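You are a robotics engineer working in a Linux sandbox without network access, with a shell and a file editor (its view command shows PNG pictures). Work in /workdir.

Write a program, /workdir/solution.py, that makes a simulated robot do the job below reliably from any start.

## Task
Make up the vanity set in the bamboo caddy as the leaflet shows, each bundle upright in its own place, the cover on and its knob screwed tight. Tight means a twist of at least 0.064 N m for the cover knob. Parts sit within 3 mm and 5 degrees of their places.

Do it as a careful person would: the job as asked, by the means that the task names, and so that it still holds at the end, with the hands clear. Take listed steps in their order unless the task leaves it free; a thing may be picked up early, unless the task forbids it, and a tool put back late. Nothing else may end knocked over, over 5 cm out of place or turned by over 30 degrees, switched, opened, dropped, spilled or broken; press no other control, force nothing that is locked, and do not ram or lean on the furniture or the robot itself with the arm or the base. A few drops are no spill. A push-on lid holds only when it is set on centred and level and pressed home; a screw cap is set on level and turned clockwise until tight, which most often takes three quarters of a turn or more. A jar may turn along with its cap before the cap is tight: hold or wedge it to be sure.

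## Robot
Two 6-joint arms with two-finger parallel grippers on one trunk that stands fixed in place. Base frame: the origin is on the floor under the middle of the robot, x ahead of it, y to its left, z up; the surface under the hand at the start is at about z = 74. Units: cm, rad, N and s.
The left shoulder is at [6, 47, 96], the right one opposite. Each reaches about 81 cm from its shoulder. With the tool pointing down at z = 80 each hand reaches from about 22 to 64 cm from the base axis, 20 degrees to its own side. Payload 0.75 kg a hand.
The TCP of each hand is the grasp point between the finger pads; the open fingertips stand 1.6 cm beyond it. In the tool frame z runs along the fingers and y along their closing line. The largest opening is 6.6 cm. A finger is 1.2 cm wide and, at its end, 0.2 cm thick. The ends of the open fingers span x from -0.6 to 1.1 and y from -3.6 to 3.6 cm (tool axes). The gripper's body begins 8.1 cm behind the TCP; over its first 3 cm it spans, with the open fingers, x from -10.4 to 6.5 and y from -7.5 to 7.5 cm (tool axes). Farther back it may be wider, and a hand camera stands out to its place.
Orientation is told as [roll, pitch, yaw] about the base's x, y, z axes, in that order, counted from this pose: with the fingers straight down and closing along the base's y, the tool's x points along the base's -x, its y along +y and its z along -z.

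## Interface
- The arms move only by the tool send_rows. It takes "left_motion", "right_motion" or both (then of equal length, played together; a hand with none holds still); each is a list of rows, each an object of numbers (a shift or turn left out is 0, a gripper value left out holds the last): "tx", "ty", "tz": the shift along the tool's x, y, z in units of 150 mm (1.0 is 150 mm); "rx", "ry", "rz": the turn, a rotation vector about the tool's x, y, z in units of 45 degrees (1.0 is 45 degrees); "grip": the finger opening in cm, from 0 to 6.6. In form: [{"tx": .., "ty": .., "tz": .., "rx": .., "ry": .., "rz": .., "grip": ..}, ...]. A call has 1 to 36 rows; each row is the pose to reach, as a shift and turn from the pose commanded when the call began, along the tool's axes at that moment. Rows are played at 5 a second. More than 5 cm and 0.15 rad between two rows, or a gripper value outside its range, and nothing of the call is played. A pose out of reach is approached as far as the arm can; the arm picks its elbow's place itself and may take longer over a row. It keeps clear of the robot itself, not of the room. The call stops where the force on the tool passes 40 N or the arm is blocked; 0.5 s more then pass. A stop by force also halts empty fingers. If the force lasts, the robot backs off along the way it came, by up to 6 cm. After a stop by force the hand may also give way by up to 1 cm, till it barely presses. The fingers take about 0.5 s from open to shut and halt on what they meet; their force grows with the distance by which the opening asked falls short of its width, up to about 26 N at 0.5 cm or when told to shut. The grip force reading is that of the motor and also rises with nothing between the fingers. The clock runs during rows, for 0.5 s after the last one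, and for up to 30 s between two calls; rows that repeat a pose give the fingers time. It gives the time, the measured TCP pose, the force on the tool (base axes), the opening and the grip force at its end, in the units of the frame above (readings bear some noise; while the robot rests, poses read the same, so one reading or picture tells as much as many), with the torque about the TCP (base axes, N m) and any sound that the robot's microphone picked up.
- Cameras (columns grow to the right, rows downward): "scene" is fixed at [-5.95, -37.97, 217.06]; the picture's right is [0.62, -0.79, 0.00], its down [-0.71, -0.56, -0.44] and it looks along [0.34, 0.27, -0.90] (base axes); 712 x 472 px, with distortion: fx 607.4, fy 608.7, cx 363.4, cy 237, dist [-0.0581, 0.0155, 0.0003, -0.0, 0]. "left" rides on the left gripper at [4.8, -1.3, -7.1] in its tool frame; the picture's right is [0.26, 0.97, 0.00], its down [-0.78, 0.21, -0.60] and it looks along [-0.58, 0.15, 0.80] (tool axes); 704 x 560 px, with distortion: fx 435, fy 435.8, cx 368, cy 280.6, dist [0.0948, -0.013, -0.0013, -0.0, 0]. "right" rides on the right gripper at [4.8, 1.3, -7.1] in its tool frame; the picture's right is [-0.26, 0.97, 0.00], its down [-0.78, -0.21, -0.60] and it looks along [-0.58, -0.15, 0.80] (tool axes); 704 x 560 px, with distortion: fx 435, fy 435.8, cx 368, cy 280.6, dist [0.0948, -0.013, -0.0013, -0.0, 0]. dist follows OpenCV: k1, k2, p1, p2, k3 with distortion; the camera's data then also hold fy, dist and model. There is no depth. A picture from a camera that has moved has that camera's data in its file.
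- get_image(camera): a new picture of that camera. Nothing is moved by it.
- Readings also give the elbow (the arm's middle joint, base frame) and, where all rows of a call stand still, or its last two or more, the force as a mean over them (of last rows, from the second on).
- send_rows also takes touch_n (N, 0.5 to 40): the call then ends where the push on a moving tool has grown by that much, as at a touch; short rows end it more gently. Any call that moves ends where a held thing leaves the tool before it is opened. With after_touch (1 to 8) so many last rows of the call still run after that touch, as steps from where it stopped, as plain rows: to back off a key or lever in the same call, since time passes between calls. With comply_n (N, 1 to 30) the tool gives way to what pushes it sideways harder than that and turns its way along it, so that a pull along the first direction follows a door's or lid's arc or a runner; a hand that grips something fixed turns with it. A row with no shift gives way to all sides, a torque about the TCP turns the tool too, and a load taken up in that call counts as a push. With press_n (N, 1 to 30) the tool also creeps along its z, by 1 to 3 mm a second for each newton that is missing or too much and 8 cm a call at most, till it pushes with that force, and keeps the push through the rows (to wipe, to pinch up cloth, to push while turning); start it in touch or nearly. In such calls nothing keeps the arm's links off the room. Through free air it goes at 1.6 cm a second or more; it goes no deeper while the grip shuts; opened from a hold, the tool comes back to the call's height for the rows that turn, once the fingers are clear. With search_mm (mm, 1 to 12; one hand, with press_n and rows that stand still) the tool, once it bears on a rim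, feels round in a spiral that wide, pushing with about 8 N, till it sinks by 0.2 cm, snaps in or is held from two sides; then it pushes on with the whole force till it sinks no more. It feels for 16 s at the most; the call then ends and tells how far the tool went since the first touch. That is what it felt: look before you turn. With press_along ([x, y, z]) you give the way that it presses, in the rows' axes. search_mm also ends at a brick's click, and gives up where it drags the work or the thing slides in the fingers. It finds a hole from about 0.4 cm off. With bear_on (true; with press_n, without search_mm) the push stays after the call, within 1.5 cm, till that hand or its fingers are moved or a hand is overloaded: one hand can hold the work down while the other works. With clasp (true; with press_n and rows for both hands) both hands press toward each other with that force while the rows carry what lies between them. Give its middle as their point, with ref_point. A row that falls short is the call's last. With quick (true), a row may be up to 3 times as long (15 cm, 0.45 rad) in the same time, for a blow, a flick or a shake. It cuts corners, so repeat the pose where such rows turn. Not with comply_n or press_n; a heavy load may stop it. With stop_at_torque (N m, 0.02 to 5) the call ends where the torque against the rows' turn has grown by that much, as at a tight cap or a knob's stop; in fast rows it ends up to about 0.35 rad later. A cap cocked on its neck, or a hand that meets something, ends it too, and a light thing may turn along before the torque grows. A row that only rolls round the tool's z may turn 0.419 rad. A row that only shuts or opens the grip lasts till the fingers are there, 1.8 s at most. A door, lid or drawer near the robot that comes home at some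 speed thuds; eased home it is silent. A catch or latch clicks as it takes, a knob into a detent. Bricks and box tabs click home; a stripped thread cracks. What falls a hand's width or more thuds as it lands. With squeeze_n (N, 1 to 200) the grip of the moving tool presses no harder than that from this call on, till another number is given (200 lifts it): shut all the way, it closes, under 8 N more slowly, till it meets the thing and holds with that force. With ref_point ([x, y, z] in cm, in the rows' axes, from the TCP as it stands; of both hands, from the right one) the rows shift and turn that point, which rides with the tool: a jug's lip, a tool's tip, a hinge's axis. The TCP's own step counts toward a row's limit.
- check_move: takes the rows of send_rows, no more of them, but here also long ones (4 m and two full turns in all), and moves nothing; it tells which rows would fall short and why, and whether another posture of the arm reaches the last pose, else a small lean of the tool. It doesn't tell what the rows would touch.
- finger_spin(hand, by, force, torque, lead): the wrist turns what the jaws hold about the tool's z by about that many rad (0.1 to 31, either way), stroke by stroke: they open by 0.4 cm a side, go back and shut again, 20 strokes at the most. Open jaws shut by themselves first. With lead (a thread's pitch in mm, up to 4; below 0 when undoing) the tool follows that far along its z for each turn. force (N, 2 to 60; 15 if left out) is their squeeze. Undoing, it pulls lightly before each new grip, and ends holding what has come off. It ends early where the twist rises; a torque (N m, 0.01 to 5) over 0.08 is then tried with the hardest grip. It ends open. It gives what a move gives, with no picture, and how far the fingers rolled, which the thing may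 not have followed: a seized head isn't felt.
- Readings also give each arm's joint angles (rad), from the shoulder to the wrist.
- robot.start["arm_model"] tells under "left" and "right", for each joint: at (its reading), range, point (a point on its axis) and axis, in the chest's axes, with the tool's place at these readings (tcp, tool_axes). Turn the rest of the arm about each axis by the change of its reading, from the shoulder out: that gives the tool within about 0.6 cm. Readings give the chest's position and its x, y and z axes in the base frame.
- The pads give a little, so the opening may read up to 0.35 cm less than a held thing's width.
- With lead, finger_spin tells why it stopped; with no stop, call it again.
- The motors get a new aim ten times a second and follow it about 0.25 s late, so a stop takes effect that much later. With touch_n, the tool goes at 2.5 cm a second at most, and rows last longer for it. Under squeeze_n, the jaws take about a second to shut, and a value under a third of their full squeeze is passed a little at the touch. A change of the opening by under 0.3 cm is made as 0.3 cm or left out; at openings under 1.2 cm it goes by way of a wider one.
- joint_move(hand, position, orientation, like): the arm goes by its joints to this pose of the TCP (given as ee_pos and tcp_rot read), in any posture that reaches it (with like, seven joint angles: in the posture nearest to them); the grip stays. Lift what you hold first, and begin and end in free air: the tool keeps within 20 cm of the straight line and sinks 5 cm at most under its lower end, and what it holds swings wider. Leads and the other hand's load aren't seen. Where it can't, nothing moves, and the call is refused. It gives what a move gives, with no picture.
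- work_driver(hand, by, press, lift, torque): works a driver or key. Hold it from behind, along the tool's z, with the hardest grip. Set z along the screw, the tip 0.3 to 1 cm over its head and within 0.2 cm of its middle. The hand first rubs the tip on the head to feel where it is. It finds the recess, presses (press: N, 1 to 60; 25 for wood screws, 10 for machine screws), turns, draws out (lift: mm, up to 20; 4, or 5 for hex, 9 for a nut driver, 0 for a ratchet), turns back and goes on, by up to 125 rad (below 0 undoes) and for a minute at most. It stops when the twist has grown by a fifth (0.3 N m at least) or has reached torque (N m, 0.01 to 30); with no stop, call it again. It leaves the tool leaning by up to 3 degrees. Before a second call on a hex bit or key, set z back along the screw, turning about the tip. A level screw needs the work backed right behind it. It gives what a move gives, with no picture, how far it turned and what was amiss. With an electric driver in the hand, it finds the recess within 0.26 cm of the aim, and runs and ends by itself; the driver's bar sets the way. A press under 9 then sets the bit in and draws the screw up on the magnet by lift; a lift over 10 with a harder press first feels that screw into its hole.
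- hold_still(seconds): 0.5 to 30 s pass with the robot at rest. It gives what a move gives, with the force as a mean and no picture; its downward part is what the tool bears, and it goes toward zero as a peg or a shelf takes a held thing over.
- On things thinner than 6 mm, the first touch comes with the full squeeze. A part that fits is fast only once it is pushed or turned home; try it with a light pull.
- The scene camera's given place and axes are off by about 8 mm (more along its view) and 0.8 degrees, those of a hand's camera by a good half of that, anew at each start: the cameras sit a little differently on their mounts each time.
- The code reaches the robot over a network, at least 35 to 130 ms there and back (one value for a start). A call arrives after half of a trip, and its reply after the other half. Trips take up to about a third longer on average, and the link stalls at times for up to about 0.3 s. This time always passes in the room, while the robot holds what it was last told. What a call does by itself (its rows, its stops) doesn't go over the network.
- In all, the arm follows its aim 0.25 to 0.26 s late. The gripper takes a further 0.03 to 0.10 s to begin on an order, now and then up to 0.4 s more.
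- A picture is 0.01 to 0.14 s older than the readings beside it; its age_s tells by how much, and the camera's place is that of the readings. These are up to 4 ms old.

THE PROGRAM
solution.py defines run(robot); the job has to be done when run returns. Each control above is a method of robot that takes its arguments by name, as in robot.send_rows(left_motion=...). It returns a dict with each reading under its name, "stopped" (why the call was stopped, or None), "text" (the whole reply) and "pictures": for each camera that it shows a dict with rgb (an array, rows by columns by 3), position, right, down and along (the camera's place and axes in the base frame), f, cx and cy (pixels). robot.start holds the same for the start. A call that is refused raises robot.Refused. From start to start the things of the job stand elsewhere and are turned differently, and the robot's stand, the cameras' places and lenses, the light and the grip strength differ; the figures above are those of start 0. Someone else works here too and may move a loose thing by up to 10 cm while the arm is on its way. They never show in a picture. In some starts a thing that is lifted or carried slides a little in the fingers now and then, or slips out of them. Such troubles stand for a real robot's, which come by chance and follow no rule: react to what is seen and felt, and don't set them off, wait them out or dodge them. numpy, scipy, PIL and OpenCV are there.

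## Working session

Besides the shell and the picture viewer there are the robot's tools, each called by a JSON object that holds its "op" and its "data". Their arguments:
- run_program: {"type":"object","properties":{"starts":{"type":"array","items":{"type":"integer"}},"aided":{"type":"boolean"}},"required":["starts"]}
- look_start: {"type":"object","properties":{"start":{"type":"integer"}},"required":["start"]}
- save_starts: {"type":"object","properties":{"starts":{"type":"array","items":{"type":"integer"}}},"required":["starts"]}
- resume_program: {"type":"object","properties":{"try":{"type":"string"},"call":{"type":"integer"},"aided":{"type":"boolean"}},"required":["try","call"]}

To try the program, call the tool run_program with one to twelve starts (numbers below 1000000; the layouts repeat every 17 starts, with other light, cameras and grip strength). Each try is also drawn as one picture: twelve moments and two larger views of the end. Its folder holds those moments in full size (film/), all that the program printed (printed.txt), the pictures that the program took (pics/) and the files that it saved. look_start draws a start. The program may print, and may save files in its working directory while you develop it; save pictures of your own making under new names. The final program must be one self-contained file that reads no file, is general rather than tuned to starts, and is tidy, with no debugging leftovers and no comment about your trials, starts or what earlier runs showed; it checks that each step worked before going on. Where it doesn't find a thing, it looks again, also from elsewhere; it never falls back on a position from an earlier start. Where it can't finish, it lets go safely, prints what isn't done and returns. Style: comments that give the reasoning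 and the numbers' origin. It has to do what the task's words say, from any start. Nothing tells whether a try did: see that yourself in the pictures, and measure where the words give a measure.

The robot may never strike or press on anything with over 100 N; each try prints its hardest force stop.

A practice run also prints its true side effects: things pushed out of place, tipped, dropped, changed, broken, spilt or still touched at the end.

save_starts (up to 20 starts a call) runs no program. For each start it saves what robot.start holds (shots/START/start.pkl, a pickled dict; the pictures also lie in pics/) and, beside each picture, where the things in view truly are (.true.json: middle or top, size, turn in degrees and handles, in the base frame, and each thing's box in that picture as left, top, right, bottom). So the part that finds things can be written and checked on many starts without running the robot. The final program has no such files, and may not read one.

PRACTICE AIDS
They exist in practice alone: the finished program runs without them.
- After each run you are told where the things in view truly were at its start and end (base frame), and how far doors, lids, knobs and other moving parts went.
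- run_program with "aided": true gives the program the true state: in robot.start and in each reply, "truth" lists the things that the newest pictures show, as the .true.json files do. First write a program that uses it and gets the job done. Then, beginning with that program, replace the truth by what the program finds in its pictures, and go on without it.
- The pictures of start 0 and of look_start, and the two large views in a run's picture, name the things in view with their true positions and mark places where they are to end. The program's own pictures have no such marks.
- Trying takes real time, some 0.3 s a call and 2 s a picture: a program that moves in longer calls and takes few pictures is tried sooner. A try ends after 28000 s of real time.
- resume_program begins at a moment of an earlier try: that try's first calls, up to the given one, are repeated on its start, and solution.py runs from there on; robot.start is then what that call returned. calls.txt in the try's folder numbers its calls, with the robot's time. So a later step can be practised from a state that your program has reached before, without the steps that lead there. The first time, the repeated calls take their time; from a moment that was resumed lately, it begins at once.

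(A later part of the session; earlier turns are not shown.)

```bash
cd /workdir; cat src/40_arm.py src/45_motion.py
```

```text
# ---------------------------------------------------------------------------
# An arm: where its hand truly is, and how to get it somewhere.
# ---------------------------------------------------------------------------

# Each joint's axis and its place on the link before, as arm_model tells them.
LINKS = ((Z, (0, 0, 0)), (Y, (0, 0, 0)), (Y, (5.955, 0, 30)),
         (Z, (0, 0, 30)), (Y, (0, 0, 0)), (Z, (0, 0, 19.97)))
HAND_LENGTH = 19.97
# The joints' ranges, less the errors of their readings. The elbow stays 0.3 rad
# short of straight and the wrist 0.3 rad from its singular pose.
LOWEST = np.array([-2.8, -1.6, 0.5, -2.8, 0.3, -2.9])
HIGHEST = np.array([2.8, 1.19, 2.9, 2.8, 2.12, 2.9])
FINGERS_DOWN = np.diag([-1.0, 1.0, -1.0])
OPEN = 6.6
# The fingers' inner faces fall back from their tips, so they bear on their last centimetres.
PAD, TIP, CORNER = np.array([0.35, 0.0, 0.8]), np.array([0.35, 0.0, 1.4]), np.array([0.9, 0.0, 1.65])


def chain(q):
    """The frames behind the six joints, from the shoulder; the last is the tool."""
    frames = [np.eye(4)]
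    for joint, (axis, place) in enumerate(LINKS):
        frames.append(frames[-1] @ hinge(axis, q[..., joint], place))
    return np.stack(frames[1:], -3)


def angles_for(tool):
    """The joint angles, elbow up, for a tool pose in the shoulder's frame."""
    x, y, z = np.moveaxis(tool[..., :3, 3] - HAND_LENGTH * tool[..., :3, 2], -1, 0)
    upper, crook = np.hypot(5.955, 30), np.arctan2(5.955, 30)
    bend = np.arccos(np.clip((x * x + y * y + z * z - upper ** 2 - 30 ** 2) / (60 * upper), -1, 1))
    waist = np.arctan2(y, x)
    shoulder = np.arctan2(np.hypot(x, y), z) - np.arctan2(30 * np.sin(bend), upper + 30 * np.cos(bend)) - crook
    rest = hinge(Y, -shoulder - bend - crook) @ hinge(Z, -waist) @ tool
    return np.stack([waist, shoulder, bend + crook, np.arctan2(rest[..., 1, 2], rest[..., 0, 2]),
                     np.arccos(np.clip(rest[..., 2, 2], -1, 1)),
                     np.arctan2(rest[..., 2, 1], -rest[..., 2, 0])], -1)


def joint_twists(frames):
    """The twist, in the frame around the arm, that a radian of each joint gives."""
    return np.stack([adjoint(frames[..., joint, :, :])[..., 3 + axis]
                     for joint, (axis, _) in enumerate(LINKS)], -1)


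def within_range(q, slack=0.0):
    """Whether postures are allowed; in passing, the margins may be used up to some slack (rad)."""
    return ((q > LOWEST - slack) & (q < HIGHEST + slack / 4)).all(-1)


class Calibration:
    """Takes joint readings to true poses in the caddy's frame.

    The readings are off by the arm's stand, by an offset in each joint and by
    the seats of fingers and camera. These 24 errors are fitted to every sight
    of the board and of the fingers; then about 0.3 mm are left.
    """

    PRIOR = spread_of([2, 2, 0.8], [0.012, 0.012, 0.025],       # stand, as the scene camera tells it
                      [0.04, 0.015, 0.015, 0.08, 0.04, 0.05],    # joints
                      [0.08] * 3, [0.004] * 3,                   # fingers
                      [0.45] * 3, [0.007] * 3)                   # camera
    JOINT_NOISE = 0.0006  # rad; the readings come in steps of 0.0015

    def __init__(self, shoulder, mount):
        self.told_shoulder, self.told_mount = shoulder, mount
        self.errors, self.spread = np.zeros(24), self.PRIOR
        self.board_sights, self.finger_sights = [], []
        self.apply()

    def apply(self):
        stand, self.offsets, tip, seat = self.errors.reshape(4, 6)
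        self.shoulder = nudge(np.eye(4), stand) @ self.told_shoulder
        self.tip, self.mount = nudge(np.eye(4), tip), nudge(self.told_mount, seat)

    def frames(self, q):
        return self.shoulder @ chain(q + self.offsets)

    def tool(self, q):
        return self.frames(q)[..., -1, :, :] @ self.tip

    def angles(self, tool):
        return angles_for(inverse(self.shoulder) @ tool @ inverse(self.tip)) - self.offsets

    def slopes(self, q):
        """The camera's pose, and its twist in the caddy's frame for a unit of each error."""
        frames = self.frames(q)
        tool = frames[..., -1, :, :] @ self.tip
        camera = tool @ self.mount
        stand = np.broadcast_to(np.eye(6), q.shape[:-1] + (6, 6))
        return camera, np.concatenate([stand, joint_twists(frames), adjoint(tool), adjoint(camera)], -1)

    def noise(self, slopes):
        joints = slopes[..., 6:12] * self.JOINT_NOISE
        return joints @ np.swapaxes(joints, -1, -2)

    def camera(self, q):
        """The camera's pose, and the covariance of its twist in the caddy's frame."""
        camera, slopes = self.slopes(q)
        return camera, slopes @ self.spread @ slopes.T + 2 * self.noise(slopes)

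    def solve(self):
        """Gauss-Newton over all sights; each is a seen pose with its information and pull."""
        for _ in range(3):
            information = np.linalg.inv(self.PRIOR)
            pull = -information @ self.errors
            for seen, known, drawn in self.finger_sights:
                slopes = np.hstack([np.zeros((6, 18)), -adjoint(self.mount)])
                information += slopes.T @ known @ slopes
                pull += slopes.T @ (drawn - known @ twist_between(seen, inverse(self.mount)))
            if self.board_sights:
                q, seen, known, drawn = map(np.array, zip(*self.board_sights))
                camera, slopes = self.slopes(q)
                miss = twist_between(seen, inverse(camera))[..., None]
                # Sights from other postures count less, so what the model lacks stays local.
                distance = length((q - q[-1])[:, :5])[:, None, None]
                blend = np.linalg.inv(np.eye(6) + known @ self.noise(slopes) * (1 + 4 * distance))
                back = -np.swapaxes(slopes, 1, 2) @ blend
                information -= (back @ known @ slopes).sum(0)
                pull += (back @ (drawn[..., None] - known @ miss)).sum(0)[:, 0]
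            self.spread = np.linalg.inv(information)
            self.errors = self.errors + self.spread @ pull
            self.apply()


def tool_slopes(q, point=(0, 0, 0)):
    """How a point of the tool shifts and turns, in the shoulder's axes, for a radian of each joint."""
    frames = chain(q)
    return adjoint(pose(-carry(frames[-1], point))) @ joint_twists(frames)


class Friction:
    """Learns, by a Kalman filter, how far each joint stays behind its command.

    A joint rests anywhere in a band around the command and is dragged by the
    band's edge. The state holds each band's half width, its middle, its sag
    for each cm of the hand's lever, and a twist by which the whole aim is off.
    """

    # The same move, made again and again, scatters by this much at the tool (cm, rad) and in each joint.
    TOOL_SCATTER, JOINT_SCATTER = spread_of([0.07] * 3, [0.0025] * 3), spread_of([0.0017] * 6)

    def __init__(self):
        self.state = 1e-3 * np.r_[4, 13, 6.5, 1.5, 1.3, 4, np.zeros(6), 0, 0.2, 0.07, 0, 0.3, 0, np.zeros(6)]
        self.spread = spread_of([0.001] * 6, [0.004] * 6, [0.0001] * 6, [0.15] * 3, [0.005] * 3)

    @staticmethod
    def slopes(q, direction):
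        lever = -tool_slopes(q, (0, 0, -HAND_LENGTH / 2))[2]
        return np.hstack([-np.eye(6) * direction, np.eye(6), np.diag(lever), np.linalg.inv(tool_slopes(q))])

    def lag(self, q, direction):
        return self.slopes(q, direction) @ self.state

    def learn(self, q, direction, lag, travel):
        self.spread[6:12, 6:12] += 0.0005 ** 2 * (0.1 + 4 * travel) * np.eye(6)
        moved = direction != 0
        slopes = self.slopes(q, direction)[moved]
        miss = lag[moved] - slopes @ self.state
        doubt = (slopes @ self.spread @ slopes.T + self.JOINT_SCATTER[moved][:, moved]
                 + slopes[:, 18:] @ self.TOOL_SCATTER @ slopes[:, 18:].T)
        doubt *= max(1, miss @ np.linalg.solve(doubt, miss) / 20)  # a touch, not friction
        gain = np.linalg.solve(doubt, slopes @ self.spread).T
        self.state = self.state + gain @ miss
        self.spread = self.spread - gain @ slopes @ self.spread


def strides(path):
    """How far the tool goes between postures; a row may be 5 cm or 0.15 rad, so a radian counts 36 cm."""
    tools = chain(path)[:, -1]
    moves = twist_between(tools[:-1], tools[1:])
    return np.maximum(length(moves[:, :3]), 36 * length(moves[:, 3:]))


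class Arm:
    """Moves one arm by joint paths, with the joints' friction made up for."""

    # N m for a radian between command and reading, from pushing on the mat.
    STIFFNESS = np.array([43.0, 265.0, 227.0, 10.0, 37.0, 10.0])

    def __init__(self, robot, side):
        self.robot, self.side = robot, side
        self.sign = 1 if side == "right" else -1
        self.shoulder = pose((6, -47 * self.sign, 96))
        # It rests folded; under a scene camera on its own side it also turns away from the table.
        waist = self.sign * (-0.7 if self.sign * robot.start["pictures"]["scene"]["position"][1] < -40 else 0.22)
        self.park = np.array([waist, -0.43, 2.1, 0, 1.48, waist])
        self.friction, self.model, self.load = Friction(), None, None
        self.read(robot.start)
        self.command, self.adrift = self.q.copy(), False

    def read(self, reply):
        # The third of the seven readings is a blank; the left arm counts its rolls the other way.
        self.q = np.delete(reply[self.side + "_joint angles"], 2) * [self.sign, 1, 1, self.sign, 1, self.sign]
        self.gap, self.reply = reply[self.side + "_finger_gap"], reply

    @property
    def tool(self):
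        return self.model.tool(self.q)

    def send(self, commands, grip=None, **options):
        """Play joint commands as rows, each told from the pose commanded before the call."""
        commands = np.vstack([self.command, commands])
        commands = np.vstack([np.linspace(a, b, int(way / 4.5) + 2)[1:]
                              for a, b, way in zip(commands, commands[1:], strides(commands))])
        for part in np.array_split(commands, -(-len(commands) // 36)):
            steps = twist_between(chain(self.command)[-1], chain(part)[:, -1]) / np.repeat([15, np.pi / 4], 3)
            rows = [dict(zip(("tx", "ty", "tz", "rx", "ry", "rz"), map(float, step))) for step in steps]
            if grip is not None:
                rows = [dict(row, grip=float(grip)) for row in rows]
            try:
                self.read(self.robot.send_rows(**{self.side + "_motion": rows}, **options))
            except self.robot.Refused as refusal:
                raise Trouble(f"a move was refused: {refusal}") from refusal
            self.command = part[-1]
            if self.reply["stopped"]:
                self.command = self.q.copy()  # as the robot does it after a stop
                raise Trouble(self.reply["stopped"])
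            if "out of reach" in self.reply["text"]:
                # The command now stands where the row fell short, which is not told.
                self.command, self.adrift = self.q - self.friction.lag(self.q, 0), True
                raise Trouble(f"the {self.side} arm fell short")

    def anchor(self):
        """Give the command as a pose in the base frame, so that it is known exactly again."""
        tool = self.shoulder @ chain(self.command)[-1]
        orientation = Rotation.from_matrix(tool[:3, :3] @ FINGERS_DOWN).as_euler("xyz")
        with suppress(self.robot.Refused):
            self.read(self.robot.joint_move(hand=self.side, position=tool[:3, 3].tolist(), orientation=orientation.tolist(),
                                            like=self.reply[self.side + "_joint angles"]))
            self.adrift, self.friction = False, Friction()

    def follow(self, path, step=3.5, grip=None, free=True, **options):
        """Go along a dense joint path, step cm a row at most, easing in and out. Free moves teach about friction."""
        path = np.vstack([self.q, path])
        way = np.r_[0, np.cumsum(strides(path) + 1e-9)]
        count = int(np.ceil(way[-1] / step)) + (3 if way[-1] > 0.7 else 1)
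        speeds = np.minimum(1, np.minimum(np.arange(1, count + 1), np.arange(count, 0, -1)) ** 1.5 / 5)
        marks = way[-1] * np.cumsum(speeds) / speeds.sum()
        rows = np.array([np.interp(marks, way, joint) for joint in path.T]).T
        dragged, command, direction, commands = self.q, self.command, np.zeros(6), []
        for row in rows:
            # A joint keeps its command until it has to move by more than the readings' error.
            moving = np.abs(row - dragged) > np.where(direction * (row - dragged) > 0, 0, 0.001)
            direction = np.where(moving, np.sign(row - dragged), direction)
            dragged = np.where(moving, row, dragged)
            command = np.where(moving, row - self.friction.lag(row, direction), command)
            commands.append(command)
        self.send(commands + [command] * (1 + (way[-1] > 3)), grip, **options)
        if free and direction.any():
            self.friction.learn(self.q, direction, self.q - command, length(self.q - path[0]))

    def straight(self, target, start=None):
        """The joint path on which the tool goes straight to a pose."""
        start = self.tool if start is None else start
        twist = twist_between(start, target)
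        count = int(length(twist[:3]) / 0.5 + length(twist[3:]) / 0.05) + 2
        return self.model.angles(between(start, target, np.linspace(0, 1, count)))

    def line(self, target, step=1.5, **options):
        path = self.straight(target)
        if not within_range(path, 0.16).all():
            raise Trouble(f"the {self.side} arm does not reach")
        self.follow(path, step, **options)

    def aim(self, target, point=PAD, within=0.1, tries=5):
        """Bring a point of the tool over its place in the target pose, to within so many cm.

        Each move lands about 0.7 mm off at random, so it is made again until one is good.
        """
        for _ in range(tries):
            miss = carry(self.tool, point) - carry(target, point)
            if length(miss[:2]) < within and abs(miss[2]) < 0.17 and length(twist_between(self.tool, target)[3:]) < 0.02:
                return True
            self.line(target, 1.0)
        return False

    def press(self, force, shifts=((0, 0, 0),)):
        """Push down with a force (N) from where the tool is, by the joints' springs, through some shifts."""
        slopes = adjoint(pose(-carry(self.tool, PAD))) @ joint_twists(self.model.frames(self.q))
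        spring = -force * slopes[Z] / 100 / self.STIFFNESS
        path = self.model.angles(shifted(self.tool, np.array(shifts, float)))
        self.send(np.vstack([path, path[-1]]) + spring - self.friction.lag(self.q, np.tanh(spring / 0.002)))

    def relax(self):
        """Take out of the joints what spring their friction would not hold."""
        self.send([np.clip(self.command, *(self.q - self.friction.lag(self.q, 0.7 * side) for side in SIDES))])

    def grip(self, gap, squeeze=200):
        self.send([self.command] * 3, gap, squeeze_n=squeeze)
        for _ in range(4):
            before = self.gap
            if abs(before - gap) < 0.1:
                break
            self.send([self.command] * 2)
            if abs(self.gap - before) < 0.02:
                break

    def mount(self):
        """The camera's pose on the tool, as the robot tells it."""
        start = self.robot.start
        axes = Rotation.from_euler("xyz", start[self.side + "_tcp_rot"]).as_matrix() @ FINGERS_DOWN
        return inverse(pose(start[self.side + "_ee_pos"], axes)) @ Picture(start["pictures"][self.side]).told_pose
```

```bash
cd /workdir; cat src/80_skills.py
```

```text
# ---------------------------------------------------------------------------
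# Taking a part, carrying it and setting it down.
# ---------------------------------------------------------------------------

SQUEEZE = {"divider": 14, "bundle": 10, "cover": 16, "knob": 10}  # N


def held_spread(thing, slack):
    """The doubt about a held part: it can slide over the pads and swing about the line between them."""
    axes = adjoint(inverse(thing.held) @ pose(thing.grasp.pad))
    return axes @ spread_of(0.2 * slack, 0.06, 0.2 * slack, 0.03, 0.08 * slack, 0.03) @ axes.T


def holds(arm, grasp):
    """Whether the fingers stand as far apart as the part is wide; their pads give by up to 0.35 cm."""
    return max(grasp.width - 0.5, 0.15) < arm.gap < grasp.width + 0.4


def feel(thing):
    if not holds(thing.holder, thing.grasp):
        raise Trouble(f"the {thing.name} has slipped out")


def watch(cell, thing, slack=0.4):
    """See how the held part sits in the hand, searching wider if it has slid."""
    feel(thing)
    views = cell.looks(thing.holder)
    for scale in (1, 4):
        if cell.fit(thing, views, held_spread(thing, scale * slack)):
            return
    raise Trouble(f"the {thing.name} is not seen in the hand")


def reach_for(cell, thing, arm, grasp):
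    """Bring the open fingers around a part, making sure twice on the way that it is still there."""
    def hand(back):
        return thing.place @ grasp.tool @ pose((0, 0, -back))

    cell.park(cell.other(arm))
    cell.travel(arm, arm.model.angles(hand(HOVER)), grasp.opening)
    slotted = thing.kind == "divider" and thing.place[2, 2] > 0.99
    for back, slide in ((4.5, 0.25), (3.3, 0.12)):
        if not cell.fit(thing, [cell.look(arm)], resting_spread(thing.place, 0.02 if slotted else slide)):
            thing.lose()
            raise Trouble(f"the {thing.name} is not where it was")
        arm.line(hand(back), 1.2)
    arm.aim(hand(3.3), grasp.pad, (grasp.opening - grasp.width) / 5)
    arm.line(hand(0), 0.9)
    if not arm.aim(hand(0), grasp.pad, 0.15) and length(carry(arm.tool, grasp.pad) - carry(hand(0), grasp.pad)) > 0.6:
        thing.lose()
        raise Trouble(f"the fingers do not get around the {thing.name}")


def clasp(thing, arm, grasp):
    """Shut the fingers, which centre the part between them."""
    held = inverse(arm.tool) @ thing.place
    held[1, 3] -= carry(held @ grasp.tool, grasp.pad)[1]
    arm.grip(0, SQUEEZE[thing.kind])
    if not holds(arm, grasp):
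        thing.lose()
        raise Trouble(f"the fingers missed the {thing.name}")
    thing.held, thing.grasp, thing.holder, arm.load = held, grasp, arm, thing


def release(thing, end):
    """Open the fingers; the part should come to rest as high and as level as its end."""
    arm = thing.holder
    thing.place, thing.holder, arm.load = pose((*thing.now()[:2, 3], end[2, 3]), end[:3, :3]), None, None
    arm.grip(thing.grasp.opening)


def seen_at_rest(cell, thing, arm):
    return cell.fit(thing, cell.looks(arm), resting_spread(thing.place, 0.2, rise=0.08, tilt=0.02))


def take(cell, thing, move):
    arm, grasp = move.arm, move.grasp
    thing.place = move.start
    reach_for(cell, thing, arm, grasp)
    if grasp.pad is CORNER:
        # A divider that lies flat is so low that the fingertips have to slide on the ground.
        arm.line(raised(arm.tool, -0.3), 0.2, free=False)
        arm.press(2)
    clasp(thing, arm, grasp)
    arm.line(raised(arm.tool, rise_at(thing, thing.place)), 1.0)
    feel(thing)


def bring(cell, thing, end, height):
    """Carry the held part to a height over its end, and see there how it sits in the hand."""
    cell.travel(thing.holder, thing.holder.model.angles(raised(end, height) @ inverse(thing.held)))
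    feel(thing)
    if not cell.lookout:
        post_lookout(cell, thing, end)
    watch(cell, thing, 1)


def line_up(thing, place, within):
    """Bring the held part's foot over its place. Tells whether it came within so many cm."""
    return thing.holder.aim(place @ inverse(thing.held), carry(thing.held, (0, 0, -thing.half[2])), within)


def steer(thing, place, step):
    thing.holder.line(place @ inverse(thing.held), step, free=False)


def lower(cell, thing, place, step, slack=0.35):
    """Lower the held part to a pose, and see that it got there."""
    steer(thing, place, step)
    watch(cell, thing)
    if thing.now()[2, 3] > place[2, 3] + slack:
        raise Jam(f"the {thing.name} does not go down")


def set_down(cell, thing, end):
    bring(cell, thing, end, 2.5)
    if thing.kind == "divider":
        line_up(thing, raised(end, 1.6), 0.08)
        lower(cell, thing, raised(end, 0.6), 0.4)
    else:
        line_up(thing, raised(end, 0.7), 0.5)
    lower(cell, thing, raised(end, -0.1), 0.4, 0.7)
    release(thing, end)


def feed(thing, place, slack=0.2, force=3, sways=((0, 0), (0.2, 0.2), (0.35, 0.35))):
    """Lower the held part a little into a close fit. Where it catches, press and sway it in figures of eight.

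    A leaning hand that is only told to go deeper pushes along its own axis, which wedges the part.
    """
    steer(thing, place, 0.4)
    for sway in (*sways, None):
        x, y, z = place[:3, 3] - thing.now()[:3, 3]
        if -z < slack:
            return
        if sway is None:
            raise Jam(f"the {thing.name} catches")
        angles = np.linspace(0, 2 * np.pi, 13 if any(sway) else 2)
        thing.holder.press(force, [(x + sway[0] * np.sin(a), y + sway[1] * np.sin(2 * a), 0) for a in angles])


def insert_divider(cell, thing, goal):
    """The slots leave 0.5 mm a side, so one corner goes into its slot first and guides the other."""
    over = CADDY_RIM - CADDY_FLOOR
    bring(cell, thing, goal, over + 1.5)
    corner = np.array([goal[0, 3], -2.15, CADDY_RIM])

    def leaning(angle, y, z):
        return hinge(X, angle, corner + (0, y, z)) @ pose(-corner) @ raised(goal, over)

    line_up(thing, leaning(0.2, 0.15, 0.6), 0.15)
    watch(cell, thing)
    line_up(thing, leaning(0.2, 0.15, 0.3), 0.08)
    feed(thing, leaning(0.2, 0.05, -0.3))
    # At this lean the high corner meets the rim when the low one is 0.85 cm deep.
    feed(thing, leaning(0.2, -0.1, -0.8))
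    # It passes the far wall only while the divider bears on the near one.
    steer(thing, leaning(0.12, -0.3, -0.6), 0.8)
    feed(thing, leaning(0.08, -0.25, -0.95), 0.3)
    feed(thing, leaning(0.02, -0.1, -1.5), 0.4)
    watch(cell, thing)
    feed(thing, raised(goal, 0.9), 0.4)
    feed(thing, raised(goal, -0.15), 0.25)
    watch(cell, thing)
    if thing.now()[2, 3] > goal[2, 3] + 0.3:
        raise Jam(f"the {thing.name} sticks in its slots")
    thing.holder.relax()
    release(thing, goal)


def insert_bundle(cell, thing, goal):
    """Its third of the caddy leaves 4 mm a side: it is lined up over the dividers, the rim and the floor."""
    arm = thing.holder
    bring(cell, thing, goal, 8.0)
    line_up(thing, raised(goal, 7.2), 0.15)
    lower(cell, thing, raised(goal, 4.2), 1.0, 0.7)
    line_up(thing, raised(goal, 4.0), 0.12)
    # The hand twitches by up to 2 mm as it opens, so the bundle is set down until it stands well.
    for tries_left in range(6, -1, -1):
        lower(cell, thing, raised(goal, 0.5), 0.8, 0.7)
        # Dragged over the floor it would swing in the grip, so the last aim is a hair above it.
        if not any(line_up(thing, raised(goal, 0.1), within) for within in (0.06, 0.1)):
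            steer(thing, goal, 0.4)
        release(thing, goal)
        if not (tries_left and seen_at_rest(cell, thing, arm) and length(thing.place[:2, 3] - goal[:2, 3]) > 0.14):
            return
        clasp(thing, arm, thing.grasp)


def seat_cover(cell, thing, goal):
    """The cover fits the caddy's lip closely. Pressed lightly and swayed, it finds its way down the lip's bevel."""
    bring(cell, thing, goal, 6.3)
    line_up(thing, raised(goal, 5.6), 0.15)
    lower(cell, thing, raised(goal, 1.7), 0.8, 0.7)
    line_up(thing, raised(goal, 1.4), 0.1)
    # The caddy tips easily across its length, so the cover sways less that way.
    for height in (0.3, -0.1):
        feed(thing, raised(goal, height), 0.3, 5, ((0, 0), (0.4, 0.15), (0.7, 0.3), (1.0, 0.4)))
    watch(cell, thing)
    if thing.now()[2, 3] > goal[2, 3] + 0.3:
        raise Jam("the cover stays on the caddy's lip")
    thing.holder.relax()
    release(thing, goal)


def start_knob(cell, thing, goal):
    """Set the knob on the stud, where its thread begins."""
    bring(cell, thing, goal, THREAD + 1.6)
    line_up(thing, raised(goal, THREAD + 0.8), 0.07)
    watch(cell, thing)
    line_up(thing, raised(goal, THREAD + 0.7), 0.07)
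    steer(thing, raised(goal, THREAD - 0.3), 0.3)
    thing.holder.press(3)
    watch(cell, thing)
    if not on_stud(thing, thing.now()):
        raise Jam("the knob does not go on the stud")
    thing.holder.relax()
    release(thing, raised(goal, THREAD))


def on_stud(knob, place):
    off = place[:3, 3] - knob.goal[:3, 3]
    return length(off[:2]) < 0.4 and abs(off[2] - THREAD / 2) < THREAD / 2 + 0.22 and place[2, 2] > 0.98


def put(cell, thing, move):
    """Set the held part down at the move's end and see where it rests. After three jams it is left lifted clear."""
    skills = {"divider": insert_divider, "bundle": insert_bundle, "cover": seat_cover, "knob": start_knob}
    arm = thing.holder
    for tries_left in (2, 1, 0):
        try:
            (skills[thing.kind] if move.final else set_down)(cell, thing, move.end)
            break
        except Trouble as trouble:
            if not (thing.holder and holds(arm, thing.grasp)):
                raise
            lift = move.end[2, 3] + rise_at(thing, move.end) - thing.now()[2, 3]
            arm.line(raised(arm.tool, max(lift, 1)), 0.8)
            if not (tries_left and isinstance(trouble, Jam)):
                raise
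            print(trouble)
    arm.line(arm.tool @ pose((0, 0, -HOVER)), 1.0)
    if not seen_at_rest(cell, thing, arm):
        thing.lose()


# ---------------------------------------------------------------------------
# Screwing the knob on. It lies too far out for the hand to stand upright over
# it, so the leaning hand swings around it, lets go and swings back.
# ---------------------------------------------------------------------------

def best_stroke(cell):
    """The arm, the grasp and the two headings between which the hand swings best around the knob."""
    knob, options = cell.knob, []
    headings, blocks = np.radians(np.arange(-180, 360, 10)), cell.blocks(knob)
    for arm, grasp in product(cell.arms, [g for g in knob.grasps if not g.cost and g.tool[2, 2] < -0.7]):
        path = arm.model.angles(hinge(Z, headings, knob.goal[:3, 3]) @ grasp.tool)
        good = (cramp(path) < 0.8) & (cell.room(arm, path, blocks, grasp.opening, alone=True)[1] > 1.5)
        first = 0
        for i in range(1, len(path)):
            if not (good[i - 1] and good[i]) or np.abs(path[i] - path[i - 1]).max() > 0.5:
                first = i
            elif i - first <= 15:
                merit = headings[i] - headings[first] - 2 * np.arccos(-grasp.tool[2, 2]) - cramp(path[first:i + 1]).mean()
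                options.append((merit, arm, grasp, headings[first], headings[i]))
    if not options:
        raise Trouble("no arm can turn the knob")
    return max(options, key=lambda option: option[0])[1:]


def screw_knob(cell):
    """Turn the knob clockwise until it stops, and once more with a firmer grip."""
    knob, turns = cell.knob, []
    arm, grasp, low, high = best_stroke(cell)
    middle = (low + high) / 2

    def hand(heading):
        return hinge(Z, heading, knob.place[:3, 3]) @ grasp.tool

    def heading():
        return middle + turn_of(arm.tool[:3, :3] @ hand(middle)[:3, :3].T)[2]

    def swing_to(end, step, **options):
        arm.follow(arm.model.angles(hand(np.linspace(heading(), end, 30))), step, **options)

    def stroke(start, end, step, squeeze, torque):
        """Grip at one heading, turn to another and let go. Tells whether the torque stopped it."""
        swing_to(start, 4.4)
        arm.aim(hand(start), within=0.15)
        arm.grip(0, squeeze)
        if not holds(arm, grasp):
            knob.lose()
            raise Trouble("the fingers missed the knob")
        try:
            swing_to(end, step, free=False, stop_at_torque=torque)
        except Trouble as trouble:
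            if "torque" not in str(trouble):
                raise
        stopped = bool(arm.reply["stopped"])
        turns.append((start - heading()) / (2 * np.pi))
        knob.place[2, 3] = max(knob.goal[2, 3], knob.place[2, 3] - PITCH * turns[-1])
        arm.relax()
        arm.grip(grasp.width + 0.85)
        return stopped

    knob.place = hinge(Z, high, knob.place[:3, 3])
    reach_for(cell, knob, arm, grasp)
    knob.place[:2, 3] = (knob.place[:2, 3] + knob.goal[:2, 3]) / 2
    # Both stops lie above the 0.064 N m asked for, and the pads carry 0.009 N m for each N of squeeze.
    firm = False
    while not firm and sum(turns) < THREAD / PITCH + 2:
        firm = stroke(high, low, 4.0, 12, 0.08) and stroke(middle + 0.3, middle - 0.3, 2.0, 18, 0.12)
    arm.line(arm.tool @ pose((0, 0, -HOVER)), 1.0)
    seen = cell.fit(knob, cell.looks(arm), resting_spread(knob.place, 0.08, rise=0.3))
    cell.tight = firm and seen and knob.place[2, 3] < knob.goal[2, 3] + 0.2
    if not seen:
        knob.lose()
    if not cell.tight:
        raise Trouble("the knob has not come tight")
```

```bash
cd /workdir; cat src/55_cell.py src/60_survey.py
```

```text
# ---------------------------------------------------------------------------
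# What the robot knows of the table, and how it looks at it.
# ---------------------------------------------------------------------------

class Thing:
    """A loose part: its pose (None while it is not found) and how sure that is."""

    def __init__(self, name, kind, shape, half, x, foot):
        self.name, self.kind, self.shape = name, kind, shape
        self.half, self.is_round = np.array(half), kind in ("bundle", "knob")
        self.goal = pose((x, 0, foot + half[2]))
        self.place, self.last = None, None
        self.holder, self.held, self.grasp = None, None, None
        self.grasps = grasps_of(self)

    def now(self):
        return self.holder.tool @ self.held if self.holder else self.place

    def lose(self):
        if self.now() is not None:
            self.last = self.now()
        if self.holder:
            self.holder.load = None
        self.place = self.holder = None

    def block(self):
        return self.now(), self.half, self.is_round

    def skin(self):
        """Points on the outline of its block, at most about a cm apart."""
        if self.is_round:
            ring = np.array([(np.cos(a), np.sin(a)) for a in np.arange(12) * np.pi / 6])
        else:
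            xs, ys = (np.linspace(-1, 1, int(2 * h) + 2) for h in self.half[:2])
            ring = np.array([(x, y) for x in xs for y in ys if max(abs(x), abs(y)) == 1])
        return np.array([(x, y, z) for x, y in ring for z in np.linspace(-1, 1, 4)]) * self.half


class View:
    """A picture, its camera's pose, and the covariance of that pose's twist in the caddy's frame.

    Both are refined by the board if more than the share needed of its edges shows.
    """

    def __init__(self, cell, picture, camera, spread, needed, arm=None):
        self.picture, self.camera, self.spread, self.arm = picture, camera, spread, arm
        self.hands = [(hand_shape(a.gap), a.tool) for a in cell.arms]
        self.hands += [(LIMB, frame) for a in cell.arms if not arm for frame in a.model.frames(a.q)[1:3]]
        self.board = Fit(picture, camera, BOARD, np.eye(4), cell.scenery(BOARD) + self.hands, spread, cell.rng)
        self.on_board = self.board.count > 40 and self.board.support > needed
        if self.on_board:
            self.camera = inverse(self.board.sight()[0])
            self.spread = np.linalg.inv(self.board.information + self.board.stiffness)
        if arm:
            self.gap, self.q = arm.gap, arm.q
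            self.hands[cell.arms.index(arm)] = hand_shape(arm.gap), self.camera @ inverse(arm.model.mount)


class Sighting:
    """The twist by which a thing is off its expected place, from one view after the other.

    blurs holds for each view the covariance that its camera's own doubt adds to that twist.
    """

    def __init__(self, thing, place, prior, views, blurs, scenery, rng):
        self.twist, self.studs, spread = np.zeros(6), [], prior
        for view in views:
            others, here, blur = scenery + view.hands, nudge(place, self.twist), blurs[view]
            information, pull, trust = np.zeros((6, 6)), np.zeros(6), 1.0
            if thing.kind == "cover":
                stud = StudFit(view.picture, view.camera, here, others, spread + blur)
                self.studs.append(stud.support)
                # Its edges lie in bands 3 mm wide, and it is chance which side of them shows.
                information, pull, trust = stud.information, stud.pull, 0.02
            doubt = np.linalg.inv(np.linalg.inv(spread + blur) + information)
            shift = doubt @ pull
            fit = Fit(view.picture, view.camera, thing.shape, nudge(here, shift), others, doubt, rng)
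            if fit.count > 15 and fit.support > 0.28:
                information = information + trust * fit.information
                pull = pull + trust * (fit.pull + fit.information @ shift)
            blend = np.linalg.inv(np.eye(6) + information @ blur)
            spread = np.linalg.inv(np.linalg.inv(spread) + blend @ information)
            self.twist = self.twist + spread @ blend @ pull
        slop = spread_of([0.1 if thing.kind == "cover" else 0.02] * 3, [0.004] * 3)
        self.fits = [Fit(view.picture, view.camera, thing.shape, nudge(place, self.twist), scenery + view.hands,
                         blurs[view] + slop, None) for view in views]
        count = sum(fit.count for fit in self.fits)
        support = sum(fit.support * fit.count for fit in self.fits) / max(count, 30)
        # Over 0.4 of a part's edges show where it is, and about 0.2 by chance on other things.
        self.found = max(self.studs) > 0.3 or support > 0.6 if self.studs else support > 0.32
        self.merit = (sum(fit.merit for fit in self.fits) * (0.3 if self.studs else 1) + 30 * sum(self.studs)
                      - self.twist @ np.linalg.solve(prior, self.twist) / 2)


class Cell:
    """The two arms, the board and the parts."""

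    def __init__(self, robot):
        self.robot, self.rng = robot, np.random.default_rng(0)
        self.arms = [Arm(robot, "left"), Arm(robot, "right")]
        divider = Shape([box((-0.17, 0.17), (-2.14, 2.14), (-3.3, 3.3), "walnut")], 0.15, creased=False)
        self.dividers = [Thing(name, "divider", divider, (0.2, 2.15, 3.3), x, CADDY_FLOOR)
                         for name, x in zip(("left divider", "right divider"), SLOTS)]
        # The leaflet shows the bundles in this order from the left, each in the middle of its third.
        self.bundles = [Thing(name, "bundle", shape, (1.85, 1.85, half), x, CADDY_FLOOR) for name, shape, half, x in (
            ("pink bundle", swab_shape("pink", "pink sticks", "pink tips"), 3.75, -5),
            ("pad stack", pad_shape(), 3.45, 0),
            ("black bundle", swab_shape("black", "sticks", "black"), 3.75, 5))]
        self.cover = Thing("cover", "cover", cover_shape(), (8.1, 2.9, 2.9), 0, CADDY_SHOULDER)
        self.knob = Thing("knob", "knob", knob_shape(), (1.4, 1.4, 1.3), 0, CADDY_SHOULDER + 5.85)
        self.things = self.dividers + self.bundles + [self.cover, self.knob]
        self.base = self.scene_camera = self.leaflet = self.lookout = None
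        self.surveyed = self.inspected = self.tight = False

    def other(self, arm):
        return self.arms[arm is self.arms[0]]

    def scenery(self, but=None):
        """[(shape, pose)] of all that is known, but for the board or one thing."""
        return ([(shape, np.eye(4)) for shape in (TABLE, BOARD) if shape is not but]
                + [(LEAFLET, self.leaflet)] * (self.leaflet is not None)
                + [(t.shape, t.now()) for t in self.things if t is not but and t.now() is not None])

    def picture(self, camera):
        return Picture(self.robot.get_image(camera=camera)["pictures"][camera])

    def look(self, arm):
        """Take a picture with a hand camera; the board in it refines the arm's calibration."""
        # Once the search is narrow, fewer edges will do: the caddy has play in its blocks, so not all agree.
        needed = 0.45 if len(arm.model.board_sights) < 6 else 0.28
        view = View(self, self.picture(arm.side), *arm.model.camera(arm.q), needed, arm)
        if view.on_board:
            arm.model.board_sights.append((arm.q, *view.board.sight()))
            arm.model.solve()
        return view

    def looks(self, arm):
        """The views of the lookout, if one is posted, and of an arm."""
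        return [self.look(a) for a in (self.lookout, arm) if a]

    def fit(self, thing, views, spread):
        """Fit a thing in some views and, if it is there, move it to where it is. Tells whether it is."""
        own = [view for view in views if thing.holder and view.arm is thing.holder]
        place = own[0].camera @ inverse(thing.holder.model.mount) @ thing.held if own else thing.now()
        back = adjoint(inverse(place))
        blurs = {view: back @ (view.spread + sum(v.spread for v in own)) @ back.T * (view not in own) for view in views}
        sightings = [Sighting(thing, place, spread, order, blurs, self.scenery(thing), rng)
                     for order, rng in [(views, None)] + [(order, self.rng) for order in permutations(views)]]
        # A search can be lured to a neighbour's stronger edges, so it has to explain more than staying does.
        sightings[0].merit += 2
        best = max(sightings, key=lambda sighting: sighting.merit)
        if best.found and thing.holder:
            thing.held = nudge(thing.held, best.twist)
        elif best.found:
            thing.place = nudge(thing.place, best.twist)
        return best.found

    # -- keeping clear ------------------------------------------------------

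    def blocks(self, *but, mat=True):
        blocks = FIXED_BLOCKS + [(self.base @ TRUNK_BLOCK[0], *TRUNK_BLOCK[1:])] + [MAT_BLOCK] * mat
        blocks += [t.block() for t in self.things if t not in but and t.place is not None and not t.holder]
        if any(t.now() is None for t in self.things):
            blocks.append(ANYWHERE)
        if self.leaflet is None:
            blocks.append(BACK_OF_TABLE)
        else:
            blocks.append((self.leaflet @ pose((0, 0, -3)), LEAFLET_HALF + (0.5, 1, 3.3), False))
        return Blocks(blocks)

    def room(self, arm, path, blocks, gap=None, alone=False):
        """For each posture, the least gap (cm) of the fingers, and that of the arm's bulk."""
        gap = arm.gap if gap is None else gap
        centres, radii = arm_balls(arm, path, gap)
        fingers = blocks.distance(carry(arm.model.tool(path), finger_points(round(gap, 1)))).min(-1)
        # The robot guards its trunk by its own readings, so it has to be clear by those as well.
        hand = np.vstack([hand_balls(gap, arm.sign), [(0, side * (gap / 2 + 0.5), 0, 1.3) for side in SIDES]])
        told = carry(arm.shoulder @ chain(path)[..., -1, :, :], hand[:, :3])
        bulk = np.minimum(blocks.distance(centres, radii).min(-1), Blocks([TRUNK_BLOCK]).distance(told, hand[:, 3]).min(-1))
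        if alone:
            return fingers, bulk
        other = self.other(arm)
        others, other_radii = arm_balls(other, other.q, OPEN)
        apart = (length(centres[..., None, :] - others) - radii[:, None] - other_radii).min((-1, -2))
        # The fingers stand 6 cm out from the balls, on either hand.
        return fingers, np.minimum(bulk, apart - 9)

    def first_clear(self, arm, paths, margin, load, held, **options):
        """The first of some joint paths that keeps a margin (cm), or None. Its ends are as clear as they are."""
        blocks = self.blocks(load)
        for path in paths:
            room, tools = np.minimum(*self.room(arm, path, blocks, **options)), arm.model.tool(path)
            if load:
                room = np.minimum(room, blocks.distance(carry(tools @ held, load.skin())).min(-1))
            wanted = np.minimum(*[room[i] - 0.3 + 0.3 * length((tools - tools[i])[:, :3, 3]) for i in (0, -1)])
            if (room > np.minimum(wanted, margin)).all():
                return path
        return None

    def route(self, arm, end):
        """A clear joint path to a posture, or None. The arm trails and, unless it is slow, cuts corners by 2 cm."""
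        load, path = (arm.load, arm.load and arm.load.held), None
        if arm.load and by_stud(arm.load.grasp):
            path = self.first_clear(arm, glides(arm, arm.tool, arm.model.tool(end)), 0.6, *load)
        return self.first_clear(arm, arches(arm.q, end), 2.2, *load) if path is None else path

    def travel(self, arm, q, grip=None):
        if arm is self.lookout:
            self.lookout = None
        path = self.route(arm, q)
        if path is None:
            raise Trouble(f"no clear way for the {arm.side} arm")
        arm.follow(path, 3.6 if not arm.load else 1.8 if by_stud(arm.load.grasp) else 2.8, grip)

    def park(self, arm):
        if length(arm.q - arm.park) > 0.2:
            self.travel(arm, arm.park)
        if arm.adrift:
            arm.anchor()


# ---------------------------------------------------------------------------
# Looking around.
# ---------------------------------------------------------------------------

def overview(cell):
    """A view of the scene camera, with both arms out of its way; the board tells where that camera is."""
    for arm in cell.arms:
        cell.park(arm)
    view = View(cell, cell.picture("scene"), cell.scene_camera, spread_of([0.5, 0.5, 1], [0.012] * 3), 0.35)
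    if not view.on_board or (cell.surveyed and length(view.board.twist[:2]) > 0.6):
        cell.surveyed = False
        raise Trouble("the board is not where it was")
    return view


def viewpoints(cell, arm, target, distance):
    """Random postures from which an arm's camera sees a point from at least a distance, and their merits."""
    count, mount = 1500, arm.model.mount
    leans = turn(np.c_[cell.rng.uniform(-1.1, 1.1, (count, 2)), np.zeros(count)])
    axes = leans @ hinge(Z, cell.rng.uniform(-np.pi, np.pi, count))[:, :3, :3] @ FINGERS_DOWN
    # The fingers hide the picture's lower third, so the target is put above its middle.
    sight = axes @ mount[:3, :3] @ unit((0, -0.25, 1))
    far = distance * cell.rng.uniform(1, 1.4, (count, 1))
    q = arm.model.angles(pose(target - far * sight - axes @ mount[:3, 3], axes))
    good = within_range(q) & (np.abs(q[:, 3]) < 1.6) & (np.abs(q[:, 5]) < 2.4) & (q[:, 2] > 0.75) & (sight[:, 2] < -0.55)
    return q[good], -0.15 * length(q[good] - arm.q) - far[good, 0] / distance


def go_to_best(cell, arm, q, merit, grip=None):
    """Travel to the best of some postures that is well clear of everything. Tells whether there is one."""
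    roomy = np.minimum(*cell.room(arm, q, cell.blocks())) > 3.5
    for choice in q[roomy][np.argsort(-merit[roomy])[:40]]:
        if cell.route(arm, choice) is not None:
            cell.travel(arm, choice, grip)
            return True
    return False


def look_at(cell, arm, target, distance, earlier, grip=None):
    """Look at a point from about a distance, in a posture unlike those of earlier views. Gives one view or none."""
    q, merit = viewpoints(cell, arm, target, distance)
    merit += np.min([length((q - view.q) * (1, 1, 1, 0.7, 1, 0.4)) for view in earlier if view.arm is arm]
                    + [np.ones(len(q))], 0)
    return [cell.look(arm)] if go_to_best(cell, arm, q, merit, grip) else []


def post_lookout(cell, thing, end):
    """Bring the free hand's camera to where it sees a held part from the side, all the way down to its end.

    The holding hand's own camera cannot tell a part that has slid from one that has swung.
    """
    holder, arm = thing.holder, cell.other(thing.holder)
    target = (thing.now()[:3, 3] + end[:3, 3]) / 2
    q, merit = viewpoints(cell, arm, target, 26)
    eyes = (arm.model.tool(q) @ arm.model.mount)[:, :3, 3]
    sights = unit(target - eyes)
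    merit += 1.5 * length(np.cross(sights, unit(target - (holder.tool @ holder.model.mount)[:3, 3]))) + sights[:, 2]
    merit += np.minimum(np.abs(sights @ holder.tool[:3, 1]), 0.5)  # a swing in the grip shows along its axis
    points = thing.skin()[::5]
    for i in np.argsort(-merit)[:80]:
        for place in (thing.now(), end):
            rays = carry(place, points) - eyes[i]
            screens = cell.scenery(thing)[2:] + [(hand_shape(holder.gap), place @ inverse(thing.held))]
            merit[i] += np.mean(trace(screens, eyes[i], unit(rays))[0] > length(rays))
    cell.lookout = arm if go_to_best(cell, arm, q, merit, OPEN) else None


def seat_camera(cell, views):
    """Find the fingers' outlines, which tell where the camera sits on the hand.

    One view can take a finger's ridge for its outline, so each view's answer is tried in all.
    """
    model = views[0].arm.model

    def fits(mount, spread):
        return [Fit(view.picture, view.camera, finger_shape(view.gap), view.camera @ inverse(mount),
                    cell.scenery(), spread, cell.rng) for view in views]

    wide = 2 * adjoint(model.mount) @ model.PRIOR[18:, 18:] @ adjoint(model.mount).T
    guesses = [inverse(fit.sight()[0]) for fit in fits(model.mount, wide)]
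    best = max((fits(guess, wide / 400) for guess in guesses), key=lambda tried: sum(fit.support for fit in tried))
    model.finger_sights = [fit.sight() for fit in best if fit.count > 40 and fit.support > 0.5]
    model.solve()


def sweep(cell, arm):
    """Views of an arm's half of the table, from unlike postures and with several finger gaps."""
    views = []
    for x, y, distance, gap in ((0, 2, 36, OPEN), (14, 4, 34, OPEN), (24, -8, 30, 4.0), (4, -10, 28, OPEN),
                                (22, 14, 30, 3.0), (2, 12, 28, OPEN), (0, 0, 24, OPEN)):
        views += look_at(cell, arm, np.array([arm.sign * x, y, 2]), distance, views, gap)
    cell.park(arm)
    return views
```

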